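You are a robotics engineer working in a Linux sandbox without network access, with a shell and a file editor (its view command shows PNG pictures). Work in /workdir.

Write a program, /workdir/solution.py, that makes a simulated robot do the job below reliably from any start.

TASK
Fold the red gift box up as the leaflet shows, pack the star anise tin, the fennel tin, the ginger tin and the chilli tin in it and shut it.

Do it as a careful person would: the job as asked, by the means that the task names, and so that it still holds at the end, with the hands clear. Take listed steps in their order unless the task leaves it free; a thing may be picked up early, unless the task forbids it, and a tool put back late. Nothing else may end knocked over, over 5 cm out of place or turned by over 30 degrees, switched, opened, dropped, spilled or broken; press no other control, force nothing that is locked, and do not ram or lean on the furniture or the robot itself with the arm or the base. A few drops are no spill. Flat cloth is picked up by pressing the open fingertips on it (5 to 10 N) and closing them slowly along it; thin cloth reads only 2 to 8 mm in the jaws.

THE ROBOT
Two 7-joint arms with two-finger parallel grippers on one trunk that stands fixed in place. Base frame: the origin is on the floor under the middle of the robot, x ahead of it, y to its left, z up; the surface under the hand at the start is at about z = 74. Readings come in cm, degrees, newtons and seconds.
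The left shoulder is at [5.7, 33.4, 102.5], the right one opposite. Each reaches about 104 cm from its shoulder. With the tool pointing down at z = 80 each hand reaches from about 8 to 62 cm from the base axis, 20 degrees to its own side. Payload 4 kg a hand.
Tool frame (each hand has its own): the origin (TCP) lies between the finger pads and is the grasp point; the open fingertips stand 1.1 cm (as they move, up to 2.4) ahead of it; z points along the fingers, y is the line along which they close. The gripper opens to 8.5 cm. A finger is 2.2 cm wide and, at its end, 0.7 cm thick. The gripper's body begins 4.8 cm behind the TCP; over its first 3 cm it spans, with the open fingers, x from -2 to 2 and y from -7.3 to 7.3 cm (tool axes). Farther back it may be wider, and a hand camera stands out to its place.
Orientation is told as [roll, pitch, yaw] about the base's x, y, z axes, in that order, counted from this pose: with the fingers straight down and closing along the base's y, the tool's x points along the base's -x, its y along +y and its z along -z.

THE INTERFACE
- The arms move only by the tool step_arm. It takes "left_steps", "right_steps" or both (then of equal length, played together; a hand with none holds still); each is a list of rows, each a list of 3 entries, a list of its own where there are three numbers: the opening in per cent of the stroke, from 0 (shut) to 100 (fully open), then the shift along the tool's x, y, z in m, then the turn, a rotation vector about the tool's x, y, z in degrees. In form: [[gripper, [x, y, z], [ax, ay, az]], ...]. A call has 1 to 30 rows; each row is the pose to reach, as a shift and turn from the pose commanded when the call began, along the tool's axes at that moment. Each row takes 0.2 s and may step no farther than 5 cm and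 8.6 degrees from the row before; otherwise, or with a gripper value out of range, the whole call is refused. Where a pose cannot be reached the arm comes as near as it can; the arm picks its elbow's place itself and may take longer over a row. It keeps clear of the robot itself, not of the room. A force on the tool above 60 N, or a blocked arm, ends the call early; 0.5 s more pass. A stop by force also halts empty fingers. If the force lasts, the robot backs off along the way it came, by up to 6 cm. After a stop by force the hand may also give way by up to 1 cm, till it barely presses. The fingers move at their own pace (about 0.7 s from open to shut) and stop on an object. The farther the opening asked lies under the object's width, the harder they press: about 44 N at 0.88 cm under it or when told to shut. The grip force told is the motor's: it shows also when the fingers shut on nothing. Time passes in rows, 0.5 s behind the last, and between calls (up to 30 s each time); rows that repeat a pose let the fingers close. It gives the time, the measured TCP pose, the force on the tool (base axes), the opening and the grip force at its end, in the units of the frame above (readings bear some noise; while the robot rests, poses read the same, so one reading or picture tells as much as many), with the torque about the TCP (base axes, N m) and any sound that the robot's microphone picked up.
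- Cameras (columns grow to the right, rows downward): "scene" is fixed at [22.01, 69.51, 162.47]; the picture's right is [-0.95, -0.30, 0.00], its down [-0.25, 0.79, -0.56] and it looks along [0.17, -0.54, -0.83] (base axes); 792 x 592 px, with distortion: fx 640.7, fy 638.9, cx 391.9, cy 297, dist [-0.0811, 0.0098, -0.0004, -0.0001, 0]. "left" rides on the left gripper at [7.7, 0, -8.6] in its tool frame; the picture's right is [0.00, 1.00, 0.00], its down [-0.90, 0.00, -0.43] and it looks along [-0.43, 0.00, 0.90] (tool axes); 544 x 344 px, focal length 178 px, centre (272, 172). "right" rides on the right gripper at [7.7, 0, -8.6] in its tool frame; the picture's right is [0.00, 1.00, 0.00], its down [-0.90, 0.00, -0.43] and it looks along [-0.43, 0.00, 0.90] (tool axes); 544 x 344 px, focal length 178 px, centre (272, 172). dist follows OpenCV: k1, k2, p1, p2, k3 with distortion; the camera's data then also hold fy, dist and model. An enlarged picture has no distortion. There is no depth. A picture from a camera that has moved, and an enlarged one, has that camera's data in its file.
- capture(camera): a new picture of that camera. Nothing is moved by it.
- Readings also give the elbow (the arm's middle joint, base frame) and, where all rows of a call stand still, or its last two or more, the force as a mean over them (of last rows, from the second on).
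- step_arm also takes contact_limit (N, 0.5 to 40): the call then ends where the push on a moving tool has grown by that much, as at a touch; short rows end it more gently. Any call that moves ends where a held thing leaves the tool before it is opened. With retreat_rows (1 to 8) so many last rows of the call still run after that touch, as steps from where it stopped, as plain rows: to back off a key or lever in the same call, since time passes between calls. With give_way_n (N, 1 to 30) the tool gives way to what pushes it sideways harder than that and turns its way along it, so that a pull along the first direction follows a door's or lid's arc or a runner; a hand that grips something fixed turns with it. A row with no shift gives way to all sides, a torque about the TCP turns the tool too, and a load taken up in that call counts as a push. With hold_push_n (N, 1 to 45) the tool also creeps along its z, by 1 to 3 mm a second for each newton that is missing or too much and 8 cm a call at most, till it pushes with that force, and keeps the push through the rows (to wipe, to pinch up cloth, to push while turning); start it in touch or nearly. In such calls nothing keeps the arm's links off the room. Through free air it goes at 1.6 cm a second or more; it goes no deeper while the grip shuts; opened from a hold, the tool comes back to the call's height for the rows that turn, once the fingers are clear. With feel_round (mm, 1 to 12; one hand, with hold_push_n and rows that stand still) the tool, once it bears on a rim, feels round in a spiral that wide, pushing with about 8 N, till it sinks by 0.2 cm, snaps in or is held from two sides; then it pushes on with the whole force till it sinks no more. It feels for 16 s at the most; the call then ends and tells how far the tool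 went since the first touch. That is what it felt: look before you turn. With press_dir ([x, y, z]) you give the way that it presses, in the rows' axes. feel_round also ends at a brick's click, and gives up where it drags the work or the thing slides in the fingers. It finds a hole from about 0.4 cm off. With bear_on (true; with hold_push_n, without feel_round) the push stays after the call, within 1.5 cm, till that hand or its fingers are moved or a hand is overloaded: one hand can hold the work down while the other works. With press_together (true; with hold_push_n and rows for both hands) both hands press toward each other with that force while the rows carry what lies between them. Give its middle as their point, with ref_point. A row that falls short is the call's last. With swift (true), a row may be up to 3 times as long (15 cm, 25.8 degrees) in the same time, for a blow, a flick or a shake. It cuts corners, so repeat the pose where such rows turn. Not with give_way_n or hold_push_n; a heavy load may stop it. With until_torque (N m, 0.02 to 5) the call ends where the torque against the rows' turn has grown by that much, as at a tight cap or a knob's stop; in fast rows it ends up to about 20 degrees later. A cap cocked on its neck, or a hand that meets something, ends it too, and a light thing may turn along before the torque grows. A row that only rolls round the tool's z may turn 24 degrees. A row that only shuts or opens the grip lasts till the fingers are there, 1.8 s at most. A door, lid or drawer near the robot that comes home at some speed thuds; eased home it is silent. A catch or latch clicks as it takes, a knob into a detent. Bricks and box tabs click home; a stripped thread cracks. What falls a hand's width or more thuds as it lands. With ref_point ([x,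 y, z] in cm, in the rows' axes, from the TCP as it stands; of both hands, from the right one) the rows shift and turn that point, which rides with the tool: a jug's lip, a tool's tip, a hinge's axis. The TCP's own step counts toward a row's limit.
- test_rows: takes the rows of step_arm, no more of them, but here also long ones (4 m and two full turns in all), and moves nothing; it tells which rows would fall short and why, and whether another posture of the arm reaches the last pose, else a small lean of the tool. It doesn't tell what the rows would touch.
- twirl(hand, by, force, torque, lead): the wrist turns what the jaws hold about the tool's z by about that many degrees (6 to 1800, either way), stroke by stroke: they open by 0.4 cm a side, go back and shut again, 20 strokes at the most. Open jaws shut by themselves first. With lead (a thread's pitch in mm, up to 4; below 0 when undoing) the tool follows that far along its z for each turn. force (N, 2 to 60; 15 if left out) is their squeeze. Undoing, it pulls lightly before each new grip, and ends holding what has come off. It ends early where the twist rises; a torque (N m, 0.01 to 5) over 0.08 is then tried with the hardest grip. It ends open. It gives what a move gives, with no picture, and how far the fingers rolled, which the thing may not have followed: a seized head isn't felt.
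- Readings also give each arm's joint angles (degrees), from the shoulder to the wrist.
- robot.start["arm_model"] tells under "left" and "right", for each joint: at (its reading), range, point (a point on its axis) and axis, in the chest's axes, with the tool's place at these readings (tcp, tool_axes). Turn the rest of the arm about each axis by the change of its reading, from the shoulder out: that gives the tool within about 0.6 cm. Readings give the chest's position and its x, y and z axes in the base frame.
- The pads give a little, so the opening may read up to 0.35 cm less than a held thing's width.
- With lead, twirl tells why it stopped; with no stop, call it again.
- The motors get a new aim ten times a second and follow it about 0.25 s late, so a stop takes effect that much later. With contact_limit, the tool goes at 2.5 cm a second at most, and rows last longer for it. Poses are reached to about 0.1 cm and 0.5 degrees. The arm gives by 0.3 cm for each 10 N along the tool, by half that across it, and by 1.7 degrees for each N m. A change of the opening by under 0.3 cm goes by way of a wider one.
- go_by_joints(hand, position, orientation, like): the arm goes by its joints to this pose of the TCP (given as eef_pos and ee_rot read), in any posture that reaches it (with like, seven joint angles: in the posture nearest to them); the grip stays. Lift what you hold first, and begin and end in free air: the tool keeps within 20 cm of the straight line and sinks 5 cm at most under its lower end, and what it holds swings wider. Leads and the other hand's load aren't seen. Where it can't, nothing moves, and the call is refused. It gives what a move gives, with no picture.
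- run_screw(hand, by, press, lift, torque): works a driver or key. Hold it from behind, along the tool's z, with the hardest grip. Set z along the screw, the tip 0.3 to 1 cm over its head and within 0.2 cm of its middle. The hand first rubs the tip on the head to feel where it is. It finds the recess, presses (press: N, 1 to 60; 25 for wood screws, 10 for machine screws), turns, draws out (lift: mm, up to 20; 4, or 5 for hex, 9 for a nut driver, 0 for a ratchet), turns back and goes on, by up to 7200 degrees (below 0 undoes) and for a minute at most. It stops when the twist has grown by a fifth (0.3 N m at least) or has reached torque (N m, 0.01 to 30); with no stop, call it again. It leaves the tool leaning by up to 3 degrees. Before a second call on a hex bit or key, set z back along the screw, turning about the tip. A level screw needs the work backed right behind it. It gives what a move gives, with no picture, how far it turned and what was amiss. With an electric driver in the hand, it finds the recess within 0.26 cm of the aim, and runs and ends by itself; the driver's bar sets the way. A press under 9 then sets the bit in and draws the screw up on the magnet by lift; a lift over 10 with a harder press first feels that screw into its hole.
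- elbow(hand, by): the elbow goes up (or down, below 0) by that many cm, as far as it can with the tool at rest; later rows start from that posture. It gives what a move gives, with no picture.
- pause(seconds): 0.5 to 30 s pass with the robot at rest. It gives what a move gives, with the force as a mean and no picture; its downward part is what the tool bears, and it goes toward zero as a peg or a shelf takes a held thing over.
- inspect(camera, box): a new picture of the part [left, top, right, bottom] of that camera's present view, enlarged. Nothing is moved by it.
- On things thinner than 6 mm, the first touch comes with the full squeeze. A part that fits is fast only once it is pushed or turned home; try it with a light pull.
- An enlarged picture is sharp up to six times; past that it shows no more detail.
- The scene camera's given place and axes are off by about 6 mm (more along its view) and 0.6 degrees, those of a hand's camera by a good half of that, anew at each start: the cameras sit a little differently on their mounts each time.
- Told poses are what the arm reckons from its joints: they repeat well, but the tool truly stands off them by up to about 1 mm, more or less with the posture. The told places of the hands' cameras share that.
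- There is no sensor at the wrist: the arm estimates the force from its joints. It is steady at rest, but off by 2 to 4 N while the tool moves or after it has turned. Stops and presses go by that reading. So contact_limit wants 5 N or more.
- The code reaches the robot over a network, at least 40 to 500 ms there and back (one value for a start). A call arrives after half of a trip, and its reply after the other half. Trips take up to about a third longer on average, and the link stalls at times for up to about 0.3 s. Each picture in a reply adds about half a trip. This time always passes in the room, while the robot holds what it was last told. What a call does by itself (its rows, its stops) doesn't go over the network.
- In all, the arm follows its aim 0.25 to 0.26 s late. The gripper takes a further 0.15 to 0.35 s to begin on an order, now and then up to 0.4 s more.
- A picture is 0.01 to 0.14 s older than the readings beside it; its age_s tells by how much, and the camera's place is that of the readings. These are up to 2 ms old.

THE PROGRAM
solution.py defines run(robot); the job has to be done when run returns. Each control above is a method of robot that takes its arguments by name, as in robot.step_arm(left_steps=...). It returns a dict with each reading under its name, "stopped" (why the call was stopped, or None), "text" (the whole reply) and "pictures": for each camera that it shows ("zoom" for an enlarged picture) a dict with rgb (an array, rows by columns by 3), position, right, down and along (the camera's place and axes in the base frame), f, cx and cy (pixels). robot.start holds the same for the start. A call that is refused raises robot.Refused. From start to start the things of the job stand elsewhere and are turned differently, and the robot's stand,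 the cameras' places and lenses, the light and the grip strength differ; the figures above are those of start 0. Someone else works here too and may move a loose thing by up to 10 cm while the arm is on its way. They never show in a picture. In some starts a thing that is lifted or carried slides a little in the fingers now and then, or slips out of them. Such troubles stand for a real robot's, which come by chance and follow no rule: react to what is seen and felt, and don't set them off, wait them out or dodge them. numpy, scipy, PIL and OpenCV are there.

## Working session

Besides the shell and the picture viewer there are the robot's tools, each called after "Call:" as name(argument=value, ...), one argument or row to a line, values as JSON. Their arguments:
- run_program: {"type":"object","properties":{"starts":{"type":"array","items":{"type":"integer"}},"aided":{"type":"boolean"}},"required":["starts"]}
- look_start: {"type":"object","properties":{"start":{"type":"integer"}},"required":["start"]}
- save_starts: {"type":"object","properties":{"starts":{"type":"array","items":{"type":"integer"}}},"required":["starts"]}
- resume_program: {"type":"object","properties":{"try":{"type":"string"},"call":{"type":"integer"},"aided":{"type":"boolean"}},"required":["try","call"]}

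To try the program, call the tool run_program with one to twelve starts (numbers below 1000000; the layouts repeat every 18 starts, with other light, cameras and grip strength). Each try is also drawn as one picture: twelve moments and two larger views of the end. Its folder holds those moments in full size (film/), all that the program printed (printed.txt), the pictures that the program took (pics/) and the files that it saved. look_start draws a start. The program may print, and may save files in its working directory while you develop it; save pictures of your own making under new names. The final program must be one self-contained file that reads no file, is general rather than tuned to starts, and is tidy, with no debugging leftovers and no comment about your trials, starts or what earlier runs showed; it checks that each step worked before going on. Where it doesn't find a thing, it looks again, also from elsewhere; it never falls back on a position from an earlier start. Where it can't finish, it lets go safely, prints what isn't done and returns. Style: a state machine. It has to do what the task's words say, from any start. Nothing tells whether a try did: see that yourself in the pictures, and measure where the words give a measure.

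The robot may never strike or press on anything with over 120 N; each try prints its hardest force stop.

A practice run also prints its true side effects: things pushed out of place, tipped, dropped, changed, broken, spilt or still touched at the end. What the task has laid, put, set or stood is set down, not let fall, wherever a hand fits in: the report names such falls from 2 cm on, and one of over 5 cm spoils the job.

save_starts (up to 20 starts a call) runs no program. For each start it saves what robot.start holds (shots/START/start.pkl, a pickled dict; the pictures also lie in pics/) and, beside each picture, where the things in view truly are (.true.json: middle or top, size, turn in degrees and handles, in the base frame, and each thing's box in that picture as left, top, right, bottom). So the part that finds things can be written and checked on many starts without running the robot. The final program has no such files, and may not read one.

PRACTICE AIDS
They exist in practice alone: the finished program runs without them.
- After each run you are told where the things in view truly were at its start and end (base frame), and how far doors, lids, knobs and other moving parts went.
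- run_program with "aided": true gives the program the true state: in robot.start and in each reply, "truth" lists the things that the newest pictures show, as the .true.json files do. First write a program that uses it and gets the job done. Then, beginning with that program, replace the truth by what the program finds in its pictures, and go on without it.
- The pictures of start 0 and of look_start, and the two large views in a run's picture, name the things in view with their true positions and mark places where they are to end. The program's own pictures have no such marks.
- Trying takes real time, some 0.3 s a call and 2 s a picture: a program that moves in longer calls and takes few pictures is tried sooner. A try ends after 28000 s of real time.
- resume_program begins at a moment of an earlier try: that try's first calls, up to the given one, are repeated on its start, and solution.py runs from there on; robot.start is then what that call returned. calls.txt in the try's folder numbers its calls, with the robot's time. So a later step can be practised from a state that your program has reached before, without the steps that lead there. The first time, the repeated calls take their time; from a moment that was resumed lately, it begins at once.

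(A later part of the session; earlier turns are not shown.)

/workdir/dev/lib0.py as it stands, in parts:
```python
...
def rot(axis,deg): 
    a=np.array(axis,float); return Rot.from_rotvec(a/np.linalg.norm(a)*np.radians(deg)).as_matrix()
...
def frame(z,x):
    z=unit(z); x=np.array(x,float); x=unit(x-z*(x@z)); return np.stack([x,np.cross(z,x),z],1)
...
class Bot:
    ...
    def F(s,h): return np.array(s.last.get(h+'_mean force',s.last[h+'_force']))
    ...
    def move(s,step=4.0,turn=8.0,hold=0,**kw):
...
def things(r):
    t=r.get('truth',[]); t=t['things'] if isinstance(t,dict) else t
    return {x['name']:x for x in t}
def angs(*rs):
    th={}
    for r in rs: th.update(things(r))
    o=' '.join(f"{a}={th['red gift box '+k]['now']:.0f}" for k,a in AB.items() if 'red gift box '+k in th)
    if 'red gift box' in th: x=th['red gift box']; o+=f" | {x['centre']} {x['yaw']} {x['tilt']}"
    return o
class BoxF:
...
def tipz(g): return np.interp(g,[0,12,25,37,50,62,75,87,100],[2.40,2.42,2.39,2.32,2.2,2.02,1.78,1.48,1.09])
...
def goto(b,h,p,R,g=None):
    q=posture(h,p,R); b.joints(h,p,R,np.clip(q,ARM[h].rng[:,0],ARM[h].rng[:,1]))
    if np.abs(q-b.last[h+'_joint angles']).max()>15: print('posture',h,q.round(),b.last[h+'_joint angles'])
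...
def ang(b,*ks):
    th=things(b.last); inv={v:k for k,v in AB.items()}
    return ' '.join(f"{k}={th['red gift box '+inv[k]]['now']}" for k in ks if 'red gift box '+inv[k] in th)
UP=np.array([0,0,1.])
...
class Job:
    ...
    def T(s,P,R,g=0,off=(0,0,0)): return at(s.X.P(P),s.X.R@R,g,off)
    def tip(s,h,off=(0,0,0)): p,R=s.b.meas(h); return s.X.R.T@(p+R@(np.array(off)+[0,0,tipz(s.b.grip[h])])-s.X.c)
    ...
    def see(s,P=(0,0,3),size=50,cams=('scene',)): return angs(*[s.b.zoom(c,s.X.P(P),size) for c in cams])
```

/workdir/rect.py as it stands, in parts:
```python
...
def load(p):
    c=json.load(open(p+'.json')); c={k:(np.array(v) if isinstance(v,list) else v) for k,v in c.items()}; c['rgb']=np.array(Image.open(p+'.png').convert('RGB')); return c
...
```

View /tmp/a.png

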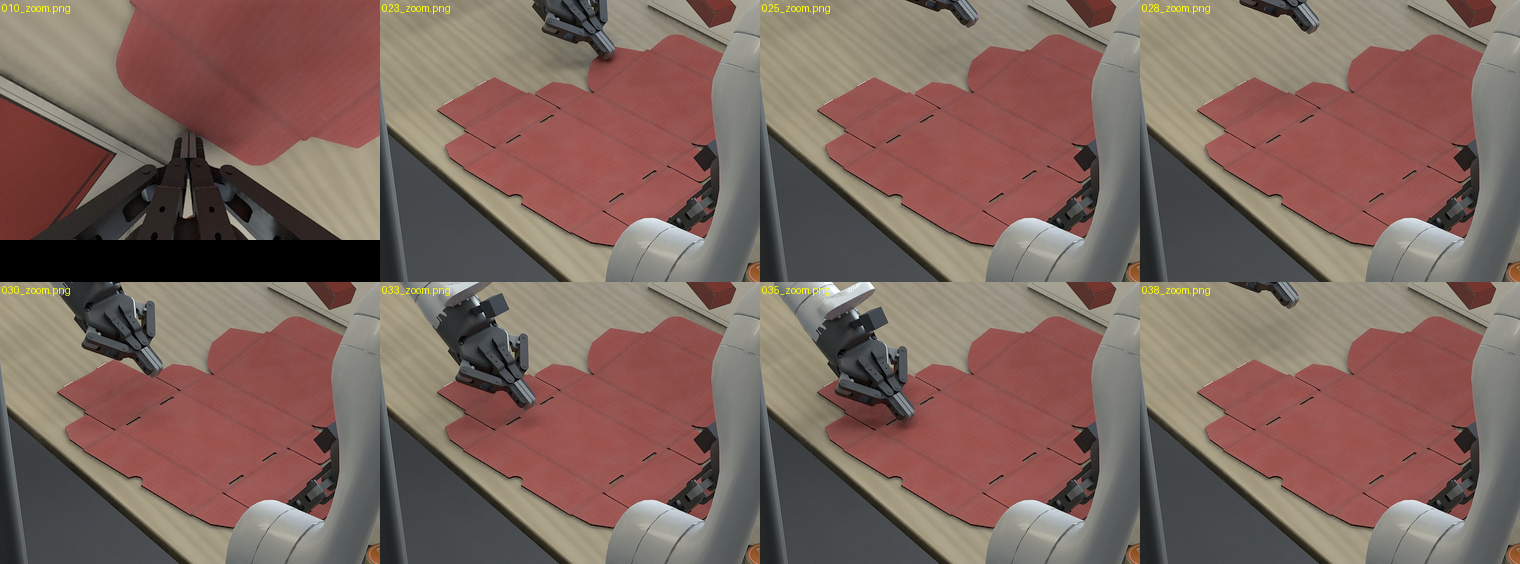

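```bash
cd /workdir && cat dev/lib0.py && cat dev/st.py && cat mk.sh && ls
```

```text
import numpy as np, pickle, cv2
from scipy.spatial.transform import Rotation as Rot, Slerp
R0=np.diag([-1.,1,-1])
def rot(axis,deg): 
    a=np.array(axis,float); return Rot.from_rotvec(a/np.linalg.norm(a)*np.radians(deg)).as_matrix()
def from_rpy(rpy): return Rot.from_euler('xyz',rpy,degrees=True).as_matrix()@R0
def to_rpy(R): return Rot.from_matrix(R@R0).as_euler('xyz',degrees=True)
def unit(v): v=np.array(v,float); return v/np.linalg.norm(v)
def frame(z,x):
    z=unit(z); x=np.array(x,float); x=unit(x-z*(x@z)); return np.stack([x,np.cross(z,x),z],1)
HANDS=('left','right')
class Bot:
    def __init__(s,robot):
        s.r=robot; s.last=robot.start; s.cmd={}; s.grip={}
        for h in HANDS:
            s.sync(h); s.grip[h]=float(np.clip(s.last[h+'_grip_width']/8.5*100,0,100))
            if s.grip[h]<4: s.grip[h]=0
    def meas(s,h): return np.array(s.last[h+'_eef_pos'],float),from_rpy(s.last[h+'_ee_rot'])
    def sync(s,h): s.cmd[h]=s.meas(h)
    def F(s,h): return np.array(s.last.get(h+'_mean force',s.last[h+'_force']))
    def rows(s,h,poses):
        p0,Rc=s.cmd[h]
        return [[float(g),(Rc.T@(p-p0)/100).tolist(),np.degrees(Rot.from_matrix(Rc.T@R).as_rotvec()).tolist()] for p,R,g in poses]
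    def play(s,paths,**kw):
        n=len(next(iter(paths.values())))
        for i in range(0,n,30):
            a={h+'_steps':s.rows(h,P[i:i+30]) for h,P in paths.items()}
            s.last=s.r.step_arm(**a,**kw)
            for h,P in paths.items():
                p,R,g=P[i:i+30][-1]; s.cmd[h]=(p,R); s.grip[h]=g
            ex=[l for l in s.last['text'].split('\n') if not l.startswith(('left_','right_','time_s','chest')) and 'joints allow' not in l and l!=s.last['stopped']]
            if ex: print('NOTE',ex)
            if s.last['stopped'] or 'hold_push_n' in kw or 'give_way_n' in kw:
                for h in paths: s.sync(h)
            if s.last['stopped']:
                print('STOP',s.last['stopped'][:90]); return False
        return True
    def move(s,step=4.0,turn=8.0,hold=0,**kw):
        W={h:kw.pop(h) for h in HANDS if h in kw}
        W={h:(w if isinstance(w,list) else [w]) for h,w in W.items()}
        cur={h:(*s.cmd[h],s.grip[h]) for h in W}; out={h:[] for h in W}
        for k in range(max(map(len,W.values()))):
            nx={}
            for h,w in W.items():
                t=tuple(w[min(k,len(w)-1)])+(None,None); nx[h]=tuple(cur[h][j] if t[j] is None else (np.array(t[j],float) if j<2 else t[j]) for j in range(3))
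            rv={h:Rot.from_matrix(cur[h][1].T@nx[h][1]).as_rotvec() for h in W}
            n=int(np.ceil(max([1]+[max(np.linalg.norm(nx[h][0]-cur[h][0])/step,np.degrees(np.linalg.norm(rv[h]))/turn)-1e-6 for h in W])))
            for i in range(1,n+1):
                f=i/n
                for h in W: out[h].append((cur[h][0]*(1-f)+nx[h][0]*f,cur[h][1]@Rot.from_rotvec(rv[h]*f).as_matrix(),cur[h][2]*(1-f)+nx[h][2]*f if cur[h][2]!=nx[h][2] else nx[h][2]))
            cur=nx
        for h in W: out[h]+=[out[h][-1]]*hold
        return s.play(out,**kw)
    def joints(s,h,p,R,like=None):
        kw={} if like is None else {'like':list(map(float,like))}
        s.last=s.r.go_by_joints(hand=h,position=list(map(float,p)),orientation=to_rpy(R).tolist(),**kw); s.sync(h)
    def show(s,tag,*hs):
        print(tag,'t',s.last['time_s'],*[f"{h[0]}: p{s.last[h+'_eef_pos']} r{s.last[h+'_ee_rot']} F{np.round(s.F(h),1).tolist()} w{s.last[h+'_grip_width']} e{np.round(s.meas(h)[0]-s.cmd[h][0],2).tolist()}" for h in hs or HANDS])
    def zoom(s,cam,P,size):
        c=s.campose(cam); q=proj(c,np.array(P,float)); W,H=(792,592) if cam=='scene' else (544,344)
        w=min(W,max(W/6,size*c['f']/((np.array(P)-c['position'])@c['along']))); hh=w*H/W
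        x=np.clip(q[0]-w/2,0,W-w); y=np.clip(q[1]-hh/2,0,H-hh)
        return s.r.inspect(camera=cam,box=[int(x),int(y),int(x+w),int(y+hh)])
    def campose(s,cam):
        if cam=='scene':
            if not hasattr(s,'sc'): s.sc=s.r.start['pictures'].get('scene') or s.r.capture(camera='scene')['pictures']['scene']
            return s.sc
        p,R=s.meas(cam)
        return dict(position=p+R@[7.7,0,-8.6],right=R@[0,1,0],down=R@[-.9026,0,-.4305],along=R@[-.4305,0,.9026],f=178.2,cx=272,cy=172)
def proj(c,P):
    d=P-c['position']; z=d@c['along']; x=d@c['right']/z; y=d@c['down']/z
    if 'dist' in c:
        k1,k2,p1,p2,k3=c['dist']; r2=x*x+y*y; g=1+k1*r2+k2*r2*r2+k3*r2**3
        x,y=x*g+2*p1*x*y+p2*(r2+2*x*x),y*g+p1*(r2+2*y*y)+2*p2*x*y
    return np.stack([c['f']*x+c['cx'],c.get('fy',c['f'])*y+c['cy']],-1)
AB={'front wall':'F','back wall':'B','lid':'L','tuck flap':'T','left front ear':'lfe','right front ear':'rfe','left back ear':'lbe','right back ear':'rbe','left outer wall':'lo','left wall top':'lt','left inner wall':'li','right outer wall':'ro','right wall top':'rt','right inner wall':'ri','left lid wing':'lw','right lid wing':'rw'}
def things(r):
    t=r.get('truth',[]); t=t['things'] if isinstance(t,dict) else t
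    return {x['name']:x for x in t}
def angs(*rs):
    th={}
    for r in rs: th.update(things(r))
    o=' '.join(f"{a}={th['red gift box '+k]['now']:.0f}" for k,a in AB.items() if 'red gift box '+k in th)
    if 'red gift box' in th: x=th['red gift box']; o+=f" | {x['centre']} {x['yaw']} {x['tilt']}"
    return o
class BoxF:
    def __init__(s,c,yaw): s.c=np.array([c[0],c[1],74.]); s.R=rot([0,0,1],yaw)
    def P(s,*q): return s.c+s.R@np.array(q,float).ravel()
    def D(s,*q): return s.R@np.array(q,float).ravel()
def tipz(g): return np.interp(g,[0,12,25,37,50,62,75,87,100],[2.40,2.42,2.39,2.32,2.2,2.02,1.78,1.48,1.09])
def at(P,R,g,off=(0,0,0)):
    "pose with the point off (from the middle between the fingertips, tool axes) at P"
    return (np.array(P,float)-R@(np.array(off,float)+[0,0,tipz(g)]),R,g)
def rodr(a,t):
    K=np.array([[0,-a[2],a[1]],[a[2],0,-a[0]],[-a[1],a[0],0]]); return np.eye(3)+np.sin(t)*K+(1-np.cos(t))*K@K
class Arm:
    def __init__(s,m,chest=(0,0,102.48),axes=np.eye(3)):
        A=np.array(axes).T; s.at=np.array(m['at']); s.rng=np.array(m['range']); s.pt=np.array(m['point'])@A.T+chest; s.ax=np.array([unit(a) for a in m['axis']])@A.T
        s.tcp=A@m['tcp']+chest; s.R=Rot.from_matrix(A@np.array(m['tool_axes']).T).as_matrix()
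    def fk(s,q):
        R=np.eye(3); t=np.zeros(3); P=[];A=[]
        for i in range(7):
            P.append(R@s.pt[i]+t); A.append(R@s.ax[i]); Q=rodr(s.ax[i],np.radians(q[i]-s.at[i])); t=t+R@(s.pt[i]-Q@s.pt[i]); R=R@Q
        return R@s.tcp+t,R@s.R,np.array(P),np.array(A)
    def ik(s,p,R,q,n=60,w=np.array([1,1,.15,1,1,1,1])):
        q=np.array(q,float)
        for _ in range(n):
            a,B,P,A=s.fk(q); e=np.r_[(p-a)/30,Rot.from_matrix(R@B.T).as_rotvec()]
            if np.linalg.norm(e)<1e-4: break
            J=np.vstack([np.cross(A,a-P).T/30,A.T])*w; d=w*(J.T@np.linalg.solve(J@J.T+1e-3*np.eye(6),e)); q+=np.degrees(d)*min(1,.4/np.abs(d).max())
        return (q+180)%360-180
def std_arm(h):
    s=1 if h=='left' else -1
    return Arm(dict(at=[0]*7,range=[[-175,175],[-126,126],[-175,175],[2,145],[-175,175],[-117,117],[-175,175]],point=[[6,s*y,z] for y,z in((33,89.64),(33.53,102.48),(34.18,123.52),(33.53,144.56),(32.9,165.4),(32.88,176),(32.86,192.74))],
      axis=[[0,0,-s],[0,1,0],[0,0,s],[0,1,0],[0,0,s],[0,1,0],[0,0,s]],tcp=[6,s*32.86,206.95],tool_axes=np.diag([-1.,-1,1])),chest=(0,0,0))
ARM={h:std_arm(h) for h in HANDS}
def posture(h,p,R):
    s=1 if h=='left' else -1; w=np.array(p)-31*R[:,2]; az=np.degrees(np.arctan2(w[1]-33*s,w[0]-6))
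    yaw=np.degrees(np.arctan2(R[1,0],R[0,0]))
    return ARM[h].ik(np.array(p,float),R,[-s*az,35,0,95,0,50,((az-yaw)*s+180)%360-180])
def goto(b,h,p,R,g=None):
    q=posture(h,p,R); b.joints(h,p,R,np.clip(q,ARM[h].rng[:,0],ARM[h].rng[:,1]))
    if np.abs(q-b.last[h+'_joint angles']).max()>15: print('posture',h,q.round(),b.last[h+'_joint angles'])
np.set_printoptions(precision=2,suppress=True,linewidth=200)
def ang(b,*ks):
    th=things(b.last); inv={v:k for k,v in AB.items()}
    return ' '.join(f"{k}={th['red gift box '+inv[k]]['now']}" for k in ks if 'red gift box '+inv[k] in th)
UP=np.array([0,0,1.])
def lean(d,a,cam=None):
    "box-frame tool orientation leaning by a toward horizontal d; camera toward cam (default d)"
    d=unit([d[0],d[1],0]); cam=d if cam is None else [cam[0],cam[1],0]
    return rot(np.cross(UP,d),a)@frame(-UP,cam)
class Job:
    def __init__(s,robot,c,yaw): s.b=Bot(robot); s.X=BoxF(c,yaw); s.r=robot
    def T(s,P,R,g=0,off=(0,0,0)): return at(s.X.P(P),s.X.R@R,g,off)
    def tip(s,h,off=(0,0,0)): p,R=s.b.meas(h); return s.X.R.T@(p+R@(np.array(off)+[0,0,tipz(s.b.grip[h])])-s.X.c)
    def hold(s,h,P,R,g=0,F=30):
        s.b.move(**{h:s.T((P[0],P[1],1.5),R,g)},step=2)
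        s.b.move(**{h:(None,)},hold=5,hold_push_n=F,bear_on=True,press_dir=(R.T@-UP).tolist())
    def see(s,P=(0,0,3),size=50,cams=('scene',)): return angs(*[s.b.zoom(c,s.X.P(P),size) for c in cams])
def arcp(t,L,h,d,s=0,w0=.15):
    "point at angle t, radius L about hinge lying h along d; s along the hinge (absolute u or v)"
    t=np.radians(t); d=np.array([d[0],d[1],0.]); e=np.abs(np.cross(UP,d))
    return d*(h+L*np.cos(t))+e*s+UP*(w0+L*np.sin(t))
def corner(R,d):
    "tool offset of the pad's tip corner that is foremost along -d"
    t=R.T@-np.array([d[0],d[1],0.]); return np.array([1.1*np.sign(round(t[0],2)),.7*np.sign(round(t[1],2)),0])
def carry(j,h,d,hg,L,s,R,N,top,keys):
    b=j.b; T=j.T; off=corner(R,d); D=np.array([d[0],d[1],0.]); E=arcp(0,L,hg,d,s,-.08)
    b.move(**{h:[T(E+D*1.0+UP*4,R,0,off),T(E+D*.8+UP*.7,R,0,off)]},step=2)
    b.move(**{h:[T(E+D*.7,R,0,off),T(E-D*.1,R,0,off)]},step=.3)
    j.see(E,40,(h,))
    b.move(**{h:(None,)},hold=2,hold_push_n=N,press_dir=(R.T@-D).tolist()); print('pushed',b.F(h),j.tip(h,off))
    for t0,t1 in((0,12),(12,top/2+5),(top/2+5,top)):
        p0=b.cmd[h][0]; m=np.radians(t0+t1)/2
        b.move(**{h:[(p0+j.X.D(arcp(t,L,hg,d)-arcp(t0,L,hg,d)),) for t in np.linspace(t0,t1,9)[1:]]},hold_push_n=N,press_dir=(R.T@-(D*np.cos(m)+UP*np.sin(m))).tolist()); print(t1,b.last['time_s'],b.F(h),j.tip(h,off),ang(b,*keys))
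    b.move(**{h:T(arcp(top,L+1.5,hg,d,s),R,0,off)},step=.5); print('rest',ang(b,*keys))
def back_wall(j):
    b=j.b; T=j.T
    b.move(left=(None,None,0),right=(None,None,0))
    RV=lean((0,1),0,(.57,-.82)); goto(b,'left',*T((0,29,14),RV))
    RH=lean((1,0),35); goto(b,'right',*T((0,-2,8),RH)); j.hold('right',(0,-2),RH,0,35)
    carry(j,'left',(0,1),6.15,23.45,0,RV,8,55,'BLT')
    b.move(right=[T((0,-2,3),RH),T((20,0,3),RH,100)]); j.hold('right',(20,0),RH,100,30)
    RS=lean((-1,0),58,(1,0))
    b.move(left=[T((-10,19,23),lean((-1,0),10,(1,0))),T((-19,17,18),RS),T((-19,19,3),RS),T((-12,19,2.6),RS)]); print(j.see())
    for t0,t1 in((10,45),(45,90),(90,130),(130,158)):
        b.move(left=[T(arcp(t,np.interp(t,[90,150],[13.3,9]),6.15,(0,1),np.interp(t,[70,130],[-12,-7])),RS) for t in np.linspace(t0,t1,10)],hold=2); print(t1,b.F('left'),j.see())
    b.move(left=T((-7,-2.5,1.6),RS),step=.3,contact_limit=8); print(j.tip('left'),j.see())
    b.move(left=[T(arcp(t,10,6.15,(0,1),np.interp(t,[70,130],[-19,-7])),RS) for t in np.linspace(155,65,12)]); print(j.see())
    b.move(left=T((-24,8,14),RS))
def front_wall(j):
    b=j.b; T=j.T
    b.move(right=T((20,0,8),lean((1,0),35),0))
    RH=lean((-1,0),45,(1,0)); b.move(left=[T((-24,-1,12),RH),T((3,-1,6),RH)]); j.hold('left',(3,-1),RH,0,40)
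    RV=lean((0,-1),0); goto(b,'right',*T((3,-16,8),RV))
    carry(j,'right',(0,-1),6.15,6.1,3,RV,16,50,'FB')
#!/bin/bash
cat /workdir/dev/lib0.py /workdir/dev/st.py - > /workdir/solution.py
dev
mk.sh
pics
rect.py
runs
sheet.py
shots
solution.py
start0
summ.py
summ2.py
```

View /workdir/start0/pics/000_scene.png

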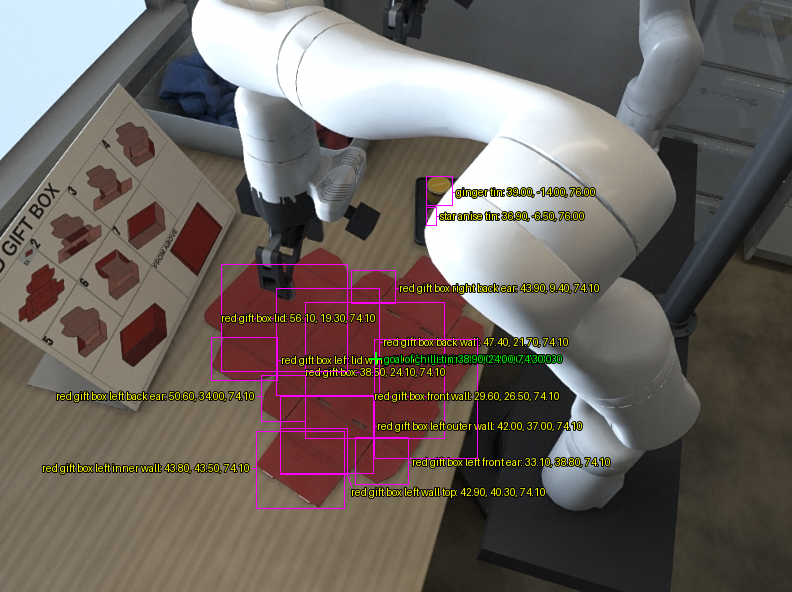

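```bash
cd /workdir && ls shots/2 shots/2/pics runs runs/013* && python3 -c "
import json,glob
for f in sorted(glob.glob('shots/2/pics/*.true.json'))[:3]:
    d=json.load(open(f)); print(f)
    t=d['things'] if isinstance(d,dict) else d
    if 'scene' in f:
        for x in t: print(json.dumps(x)[:420])
"; cat rect.py sheet.py; cat summ2.py | head -50
```

```text
runs:
002_start1
003_start1
004_start1
005_start15
006_start15
007_start15
008_start15
009_start15
010_start15
011_start15
012_start10
013_start2

runs/013_start2:
calls.txt
film
film.png
pics
printed.txt
solution.py

shots/2:
pics
start.pkl

shots/2/pics:
000_left.json
000_left.png
000_left.true.json
000_right.json
000_right.png
000_right.true.json
000_scene.json
000_scene.png
000_scene.true.json
shots/2/pics/000_left.true.json
shots/2/pics/000_right.true.json
shots/2/pics/000_scene.true.json
{"name": "red gift box", "centre": [33.5, 16.3, 74.1], "size": [20.6, 12.3, 0.3], "yaw": -82.0, "tilt": 0, "foot_top_z": [74.0, 74.3], "box": [316, 289, 412, 345]}
{"name": "star anise tin", "centre": [32.7, -30.1, 76.0], "size": [4.6, 4.6, 3.2], "yaw": -170.0, "tilt": 0, "foot_top_z": [74.4, 77.6], "box": [488, 402, 512, 428]}
{"name": "red gift box inside", "top": [33.9, 16.3, 74.3], "size": [16.2, 9.6], "yaw": -82.0}
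{"name": "fennel tin", "centre": [38.6, -25.1, 76.0], "size": [4.6, 4.6, 3.2], "yaw": -145.0, "tilt": 0, "foot_top_z": [74.4, 77.6], "box": [491, 376, 514, 402]}
{"name": "ginger tin", "centre": [27.6, -24.2, 76.0], "size": [4.6, 4.6, 3.2], "yaw": -120.0, "tilt": 0, "foot_top_z": [74.4, 77.6], "box": [450, 397, 474, 424]}
{"name": "chilli tin", "centre": [33.6, -19.2, 76.0], "size": [4.6, 4.6, 3.2], "yaw": -95.0, "tilt": 0, "foot_top_z": [74.4, 77.6], "box": [455, 373, 477, 397]}
{"name": "red gift box right lid wing", "centre": [53.3, 7.5, 74.1], "handles": [[54.9, 5.6, 74.1]], "moves": "turns", "axis": [-0.99, -0.14, 0.0], "pivot": [52.7, 9.7, 74.1], "now": 0.0, "shut_open": [90.0, 0.0], "box": [426, 289, 461, 311]}
{"name": "red gift box right back ear", "centre": [44.3, 5.0, 74.1], "handles": [[44.2, 2.7, 74.1]], "moves": "turns", "axis": [-0.99, -0.14, 0.0], "pivot": [44.1, 7.7, 74.1], "now": 0.0, "shut_open": [90.0, 0.0], "box": [412, 310, 441, 330]}
{"name": "red gift box lid", "centre": [51.6, 18.9, 74.1], "moves": "turns", "axis": [0.14, -0.99, 0.0], "pivot": [45.6, 18.0, 74.1], "now": -0.0, "shut_open": [90.0, 0.0], "box": [372, 262, 456, 308]}
{"name": "red gift box tuck flap", "centre": [60.2, 20.1, 74.1], "handles": [[62.1, 20.4, 74.1]], "moves": "turns", "axis": [0.14, -0.99, 0.0], "pivot": [57.5, 19.7, 74.1], "now": -0.0, "shut_open": [90.0, 0.0], "box": [404, 256, 463, 287]}
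{"name": "red gift box back wall", "centre": [42.6, 17.6, 74.1], "moves": "turns", "axis": [0.14, -0.99, 0.0], "pivot": [39.6, 17.1, 74.1], "now": -0.0, "shut_open": [90.0, 0.0], "box": [353, 279, 428, 321]}
{"name": "leaflet", "centre": [77.8, 21.2, 87.3], "size": [42.0, 19.3, 26.5], "yaw": -85.0, "tilt": 0, "foot_top_z": [74.0, 100.5], "box": [401, 144, 551, 273]}
{"name": "red t-shirt", "centre": [63.8, -33.2, 78.8], "corners": [[55.4, -23.1, 74.6], [57.5, -40.8, 80.5], [72.9, -40.3, 74.7], [70.3, -18.5, 75.1]], "top_z": 88.8, "own_corners": [[73.2, -32.4, 74.7], [62.8, -35.1, 74.6], [71.9, -20.3, 75.6], [70.7, -39.2, 74.5]], "lies_open": 0.12, "neck": [52.8, -30.0, 74.9], "box": [560, 311, 659, 386]}
{"name": "red gift box right outer wall", "centre": [35.4, 3.0, 74.1], "moves": "turns", "axis": [-0.99, -0.14, 0.0], "pivot": [35.0, 6.0, 74.1], "now": 0.0, "shut_open": [90.0, 0.0], "box": [377, 322, 433, 355]}
{"name": "red gift box right wall top", "centre": [35.9, -0.3, 74.1], "moves": "turns", "axis": [-0.99, -0.14, 0.0], "pivot": [35.9, 0.0, 74.1], "now": 0.0, "shut_open": [90.0, 0.0], "box": [411, 333, 433, 347]}
{"name": "spice tray", "centre": [33.1, -24.6, 74.6], "size": [16.5, 16.5, 1.2], "yaw": -140.0, "tilt": 0, "foot_top_z": [74.0, 75.2], "box": [438, 375, 523, 439]}
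import json,numpy as np,cv2,sys
from PIL import Image
def load(p):
    c=json.load(open(p+'.json')); c={k:(np.array(v) if isinstance(v,list) else v) for k,v in c.items()}; c['rgb']=np.array(Image.open(p+'.png').convert('RGB')); return c
def proj(c,P):
    d=P-c['position']; z=d@c['along']; x=d@c['right']/z; y=d@c['down']/z
    if 'dist' in c:
        k1,k2,p1,p2,k3=c['dist']; r2=x*x+y*y; g=1+k1*r2+k2*r2*r2+k3*r2**3
        x,y=x*g+2*p1*x*y+p2*(r2+2*x*x),y*g+p1*(r2+2*y*y)+2*p2*x*y
    return np.stack([c['f']*x+c['cx'],c.get('fy',c['f'])*y+c['cy']],-1)
if __name__=='__main__':
    a=np.radians(-59); ex=np.array([np.cos(a),np.sin(a),0]); ey=np.array([-np.sin(a),np.cos(a),0]); c0=np.array([44.47,18.28,74.2])
    S=32
    U,V=np.meshgrid(np.arange(-25,25,1/S),np.arange(31,-14,-1/S))
    P=c0+U[...,None]*ex+V[...,None]*ey
    out=np.zeros(U.shape+(3,),np.uint8)
    for n in ['007_left']+['%03d_zoom'%i for i in range(8,14)]:
        c=load('runs/003_start1/pics/'+n); q=(proj(c,P)-0.5).astype(np.float32)
        im=cv2.remap(c['rgb'],q[...,0],q[...,1],cv2.INTER_CUBIC)
        m=(q[...,0]>0)&(q[...,0]<543)&(q[...,1]>0)&(q[...,1]<343)
        out[m]=im[m]
    out=np.clip(out*1.6,0,255).astype(np.uint8)
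    Image.fromarray(out).save('/tmp/blank_raw.png')
    for u in range(-24,25,2): cv2.putText(out,str(u),(int((u+25)*S),12),0,0.4,(255,255,255)); 
    for v in range(-12,31,2): cv2.putText(out,str(v),(0,int((31-v)*S)),0,0.4,(255,255,255))
    for u in range(-24,25,2):
        for v in range(-12,31,2): cv2.circle(out,(int((u+25)*S),int((31-v)*S)),1,(0,255,255),-1)
    Image.fromarray(out).save('/tmp/b.png')
import sys,glob
from PIL import Image
import numpy as np
d=sorted(glob.glob('/workdir/runs/'+(sys.argv[1] if len(sys.argv)>1 else '')+'*'))[-1]
fs=[f for f in sorted(glob.glob(d+'/pics/*.png')) if '/000_' not in f]
if len(sys.argv)>2: fs=eval('fs['+sys.argv[2]+']') if ':' in sys.argv[2] else [fs[i] for i in eval('['+sys.argv[2]+']')]
nc=int(sys.argv[3]) if len(sys.argv)>3 else 3; w=int(sys.argv[4]) if len(sys.argv)>4 else 440
from PIL import ImageDraw
ims=[Image.open(f).convert('RGB') for f in fs]; h=max(w*i.height//i.width for i in ims)
W=Image.new('RGB',(w*min(nc,len(fs)),h*((len(fs)+nc-1)//nc)))
for i,(f,a) in enumerate(zip(fs,ims)):
    a=a.resize((w,w*a.height//a.width),Image.LANCZOS).point(lambda v:255*(v/255)**.7); ImageDraw.Draw(a).text((2,2),f.split('/')[-1],fill=(255,255,0)); W.paste(a,(i%nc*w,i//nc*h))
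W.save('/tmp/a.png'); print(d,len(fs))
import json,pickle,numpy as np,collections
acc=collections.defaultdict(lambda: collections.defaultdict(list))
for s in range(18):
    th={}
    for c in ['scene','right','left']:
        for x in json.load(open(f'shots/{s}/pics/000_{c}.true.json'))['things']:
            th[x['name']]=x
    b=th['red gift box']; 
    # yaw from pivots
    a=np.radians(b['yaw']); c=np.array(b['centre']); c[2]=74
    if 'red gift box lid' in th:
        v=np.array(th['red gift box lid']['centre'])-c; a=np.arctan2(v[1],v[0])-np.pi/2
    R=np.array([[np.cos(a),np.sin(a),0],[-np.sin(a),np.cos(a),0],[0,0,1]])
    for k,v in th.items():
        if 'pivot' in v:
            acc[k]['pivot'].append(R@(np.array(v['pivot'])-c)); acc[k]['centre'].append(R@(np.array(v['centre'])-c)); acc[k]['axis'].append(R@np.array(v['axis']))
            acc[k]['so'].append(v['shut_open']); acc[k]['now'].append(v['now'])
            if 'handles' in v: acc[k]['h'].append(R@(np.array(v['handles'][0])-c))
        elif k in('leaflet','washing tub'): print(s,v)
for k,v in sorted(acc.items()):
    print(k[13:],len(v['pivot']),{a:np.round(np.mean(b,0),2).tolist() for a,b in v.items()})
```

```bash
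cd /workdir
cat > dev/st.py <<'E'
def hand_pts(g):
    h=g*.0425; t=tipz(g); P=[]
    for y,z,x in((h,t,1.1),(h+.75,t,1.1),(h+1.3,t-.6,1.1),(h+3.1,t-4.8,1.4),(6.5,-6.5,2)):
        P+=[(a*x,c*y,z) for a in(-1,1) for c in(-1,1)]
    P+=[(x,y,z) for x in(9.7,-5.5) for y in(-3,3) for z in(-8,-12)]+[(4.6*np.cos(a),4.6*np.sin(a),z) for a in np.arange(8)*np.pi/4 for z in(-14,-33)]
    return np.array(P)
def low(pose): p,R,g=pose; return (hand_pts(g)@R.T+p)[:,2].min()-74
def tpose(j,cam='scene'):
    th=things(j.r.capture(camera=cam)); x=th['red gift box']; y=[]
    for k,o in(('back wall',0),('front wall',180),('right outer wall',-90),('left outer wall',90)):
        if 'red gift box '+k in th: a=th['red gift box '+k]['axis']; y.append((np.degrees(np.arctan2(a[1],a[0]))-o-x['yaw']+180)%360-180)
    j.X=BoxF(x['centre'],x['yaw']+np.clip(np.mean(y),-.5,.5)); print('pose',angs({'truth':list(th.values())}))
def p1(j,h,H,d,L,cam,N,top,keys,a=.35,extra=.35):
    b=j.b; T=j.T; d=np.array(d,float); H=np.array(H,float); k=np.cross(d,UP); R=frame(-UP,cam); sy=np.sign(R[:,1]@d)
    def pose(t,W,dz=0,sh=0): return T(H-d*(a+.75-sh)+UP*(.15+dz),rot(k,t)@R,W/.085,(0,-sy*(W/2+.75),0))
    W=L+a+.45; t0=-2.3
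    b.move(**{h:(None,None,W/.085)}); goto(b,h,*pose(t0,W,6)); b.move(**{h:pose(t0,W,.4)},step=2)
    j.see(H+d*L/2,25,(h,))
    b.move(**{h:(None,)},hold=3,hold_push_n=N); print('press',b.F(h),b.last[h+'_ft_torque'],j.tip(h),b.last[h+'_grip_width'])
    W1=L+a-.25
    b.move(**{h:pose(t0,W1)},hold=4,hold_push_n=N); print('sq',b.F(h),j.tip(h),b.last[h+'_grip_width'],W1,b.last[h+'_grip_force'],ang(b,*keys))
    def width(t):
        q=np.array([L*np.cos(np.radians(t))+a+.75,L*np.sin(np.radians(t))-.15]); return np.linalg.norm(q)-.75-.25-extra*t/top
    for ta,tb in((0,top/2),(top/2,top)):
        b.move(**{h:[pose(t+t0,width(t),0,extra*t/top) for t in np.linspace(ta,tb,8)[1:]]},hold_push_n=N,press_dir=(b.cmd[h][1].T@-UP).tolist())
        print(tb,b.F(h),j.tip(h),b.last[h+'_grip_width'],round(width(tb),2),b.last[h+'_grip_force'],ang(b,*keys)); j.see(H+d*L/2,20,(h,))
    p,Rr,g=b.cmd[h]; b.move(**{h:(p+UP*.3,Rr,min(100,g+18))},hold=2); b.move(**{h:(p+UP*4,)}); print('rest',ang(b,*keys))
def earpose(j,s,f,B,E,phi,cam,g,r=3.6,rho=2.6):
    B,E,phi=np.radians([B,E,phi]); er=np.array([0,f*np.cos(B),np.sin(B)]); n=np.array([0,-f*np.sin(B),np.cos(B)]); u=np.array([s,0,0.])
    ee=u*np.cos(E)+n*np.sin(E)
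    return j.T(np.array([s*10,f*6.15,.15])+er*rho+ee*r,frame(-(np.cos(phi)*ee+np.sin(phi)*er),cam*er),g)
E
./mk.sh <<'E'
def run(robot):
    j=Job(robot,(33.52,16.27),-81.83); b=j.b
    p1(j,'left',(-10,8.65,.15),(-1,0,0),5.6,(0,1,0),12,44,['lbe','B']); tpose(j)
    p1(j,'left',(-17.1,0,.15),(-1,0,0),5.9,(0,1,0),25,44,['lo','lt','li']); tpose(j)
    b.move(left=j.T((-25,5,20),frame(-UP,(0,1,0)),50))
    p1(j,'right',(4,-6.15,.15),(0,-1,0),6.1,(-1,0,0),25,44,['F']); tpose(j)
E
```

```text
(no output)
```

Call:
run_program(
  starts=[2],
  aided=true,
)

```text
start 2: the program crashed; ended at 19 s after 10 calls; force stops 0; side effects: gift box left back ear is still touched; gift box back is still touched; picture: runs/014_start2/film.png
truly, at the start (base frame, cm): red gift box middle [33.5, 16.3, 74.1], turned -82.0 degrees; star anise tin middle [32.7, -30.1, 76.0], turned -170.0 degrees; red gift box inside top [33.9, 16.3, 74.3], turned -82.0 degrees; fennel tin middle [38.6, -25.1, 76.0], turned -145.0 degrees; ginger tin middle [27.6, -24.2, 76.0], turned -120.0 degrees; chilli tin middle [33.6, -19.2, 76.0], turned -95.0 degrees; red gift box right lid wing middle [53.3, 7.5, 74.1], turned to 0.0 degrees (shut 90.0, open 0.0); red gift box right back ear middle [44.3, 5.0, 74.1], turned to 0.0 degrees (shut 90.0, open 0.0); red gift box lid middle [51.6, 18.9, 74.1], turned to -0.0 degrees (shut 90.0, open 0.0); red gift box tuck flap middle [60.2, 20.1, 74.1], turned to -0.0 degrees (shut 90.0, open 0.0); red gift box back wall middle [42.6, 17.6, 74.1], turned to -0.0 degrees (shut 90.0, open 0.0); leaflet middle [77.8, 21.2, 87.3], turned -85.0 degrees; red t-shirt middle [63.8, -33.2, 78.8], its own corners (two of the hem, then the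 upper outer ends) [[73.2, -32.4, 74.7], [62.8, -35.1, 74.6], [71.9, -20.3, 75.6], [70.7, -39.2, 74.5]], the middle of its top edge [52.8, -30.0, 74.9], 12% lying open; red gift box right outer wall middle [35.4, 3.0, 74.1], turned to 0.0 degrees (shut 90.0, open 0.0); red gift box right wall top middle [35.9, -0.3, 74.1], turned to 0.0 degrees (shut 90.0, open 0.0); spice tray middle [33.1, -24.6, 74.6], turned -140.0 degrees
truly, at the end (base frame, cm): red gift box middle [33.5, 15.5, 74.2], turned -82.0 degrees; star anise tin middle [32.7, -30.1, 76.0], turned -170.0 degrees; red gift box inside top [33.9, 15.6, 74.3], turned -82.0 degrees; fennel tin middle [38.6, -25.1, 76.0], turned -145.0 degrees; ginger tin middle [27.6, -24.2, 76.0], turned -120.0 degrees; chilli tin middle [33.6, -19.2, 76.0], turned -95.0 degrees; red gift box left back ear middle [40.7, 29.0, 75.7], turned to 34.8 degrees (shut 90.0, open 0.0); red gift box left outer wall middle [31.5, 28.8, 74.2], turned to 0.1 degrees (shut 90.0, open 0.0); red gift box left lid wing middle [50.0, 29.5, 74.2], turned to 0.2 degrees (shut 90.0, open 0.0); red gift box left wall top middle [31.0, 32.1, 74.2], turned to -0.0 degrees (shut 90.0, open 0.0); red gift box back wall middle [42.6, 16.9, 74.1], turned to 0.0 degrees (shut 90.0, open 0.0); red gift box left inner wall middle [30.6, 35.4, 74.2], turned to -0.0 degrees (shut 90.0, open 0.0); red gift box lid middle [51.5, 18.2, 74.2], turned to 0.0 degrees (shut 90.0, open 0.0); red gift box left front ear middle [22.7, 26.8, 74.2], turned to 0.0 degrees (shut 90.0, open 0.0); red gift box front wall middle [24.4, 14.2, 74.2], turned to -0.0 degrees (shut 90.0, open 0.0); red gift box tuck flap middle [60.1, 19.4, 74.2], turned to -0.0 degrees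 (shut 90.0, open 0.0)
truly, parts that move: red gift box right lid wing turns from 90 (shut) to 0 (open) degrees: 0 at the start, 0 to 0 on the way, 0 at the end; red gift box right back ear turns from 90 (shut) to 0 (open) degrees: 0 at the start, 0 to 0 on the way, 0 at the end; red gift box lid turns from 90 (shut) to 0 (open) degrees: -0 at the start, -0 to 0.1 on the way, 0 at the end; red gift box tuck flap turns from 90 (shut) to 0 (open) degrees: -0 at the start, -0 to -0 on the way, -0 at the end; red gift box back wall turns from 90 (shut) to 0 (open) degrees: -0 at the start, -0 to -0 on the way, 0 at the end; red gift box right outer wall turns from 90 (shut) to 0 (open) degrees: 0 at the start, 0 to 0 on the way, 0 at the end; red gift box right wall top turns from 90 (shut) to 0 (open) degrees: 0 at the start, 0 to 0 on the way, 0 at the end; red gift box left back ear turns from 90 (shut) to 0 (open) degrees: 0 at the start, 0 to 34.8 on the way, 34.8 at the end
press [-0.24  5.74 10.  ] [-1.46, 0.19, -0.11] [-12.87   8.69   0.03] 6.76
sq [-0.21  9.44 10.87] [-12.61   8.73   0.08] 6.01 5.699999999999999 7.3 lbe=0.0 B=0.0
22.0 [ 2.9  9.5 12.6] [-12.52   8.7    0.75] 6.16 5.41 15.3 lbe=17.6 B=0.0
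44 [ 1.3 10.1 18.6] [-12.04   8.52   1.44] 6.03 5.0 10.4 lbe=34.6 B=0.0
Traceback (most recent call last):
  File "solution.py", line 174, in run
    p1(j,'left',(-10,8.65,.15),(-1,0,0),5.6,(0,1,0),12,44,['lbe','B']); tpose(j)
    ~~^^^^^^^^^^^^^^^^^^^^^^^^^^^^^^^^^^^^^^^^^^^^^^^^^^^^^^^^^^^^^^^^
  File "solution.py", line 167, in p1
    p,Rr,g=b.cmd[h]; b.move(**{h:(p+UP*.3,Rr,min(100,g+18))},hold=2); b.move(**{h:(p+UP*4,)}); print('rest',ang(b,*keys))
    ^^^^^^
ValueError: not enough values to unpack (expected 3, got 2)
```

```bash
cd /workdir && sed -i 's/p,Rr,g=b.cmd\[h\]; b.move(\*\*{h:(p+UP\*.3,Rr,min(100,g+18))},hold=2)/p,Rr=b.cmd[h]; b.move(**{h:(p+UP*.3,Rr,min(100,b.grip[h]+25))},hold=2)/' dev/st.py && ./mk.sh <<'E'
def run(robot):
    j=Job(robot,(33.52,16.27),-81.83); b=j.b
    for g in (90,80,75,73,70,60,50,25,10,5,0,5,10,25,50,75): b.move(left=(None,None,g)); print(g,round(g*.085,2),b.last['left_grip_width'],b.last['time_s'],end=' | ')
    p1(j,'left',(-10,8.65,.15),(-1,0,0),5.6,(0,1,0),12,44,['lbe','B']); tpose(j)
    p1(j,'left',(-17.1,0,.15),(-1,0,0),5.9,(0,1,0),25,44,['lo','lt','li']); tpose(j)
    b.move(left=j.T((-25,5,20),frame(-UP,(0,1,0)),50))
    p1(j,'right',(4,-6.15,.15),(0,-1,0),6.1,(-1,0,0),25,44,['F']); tpose(j)
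E
```

```text
(no output)
```

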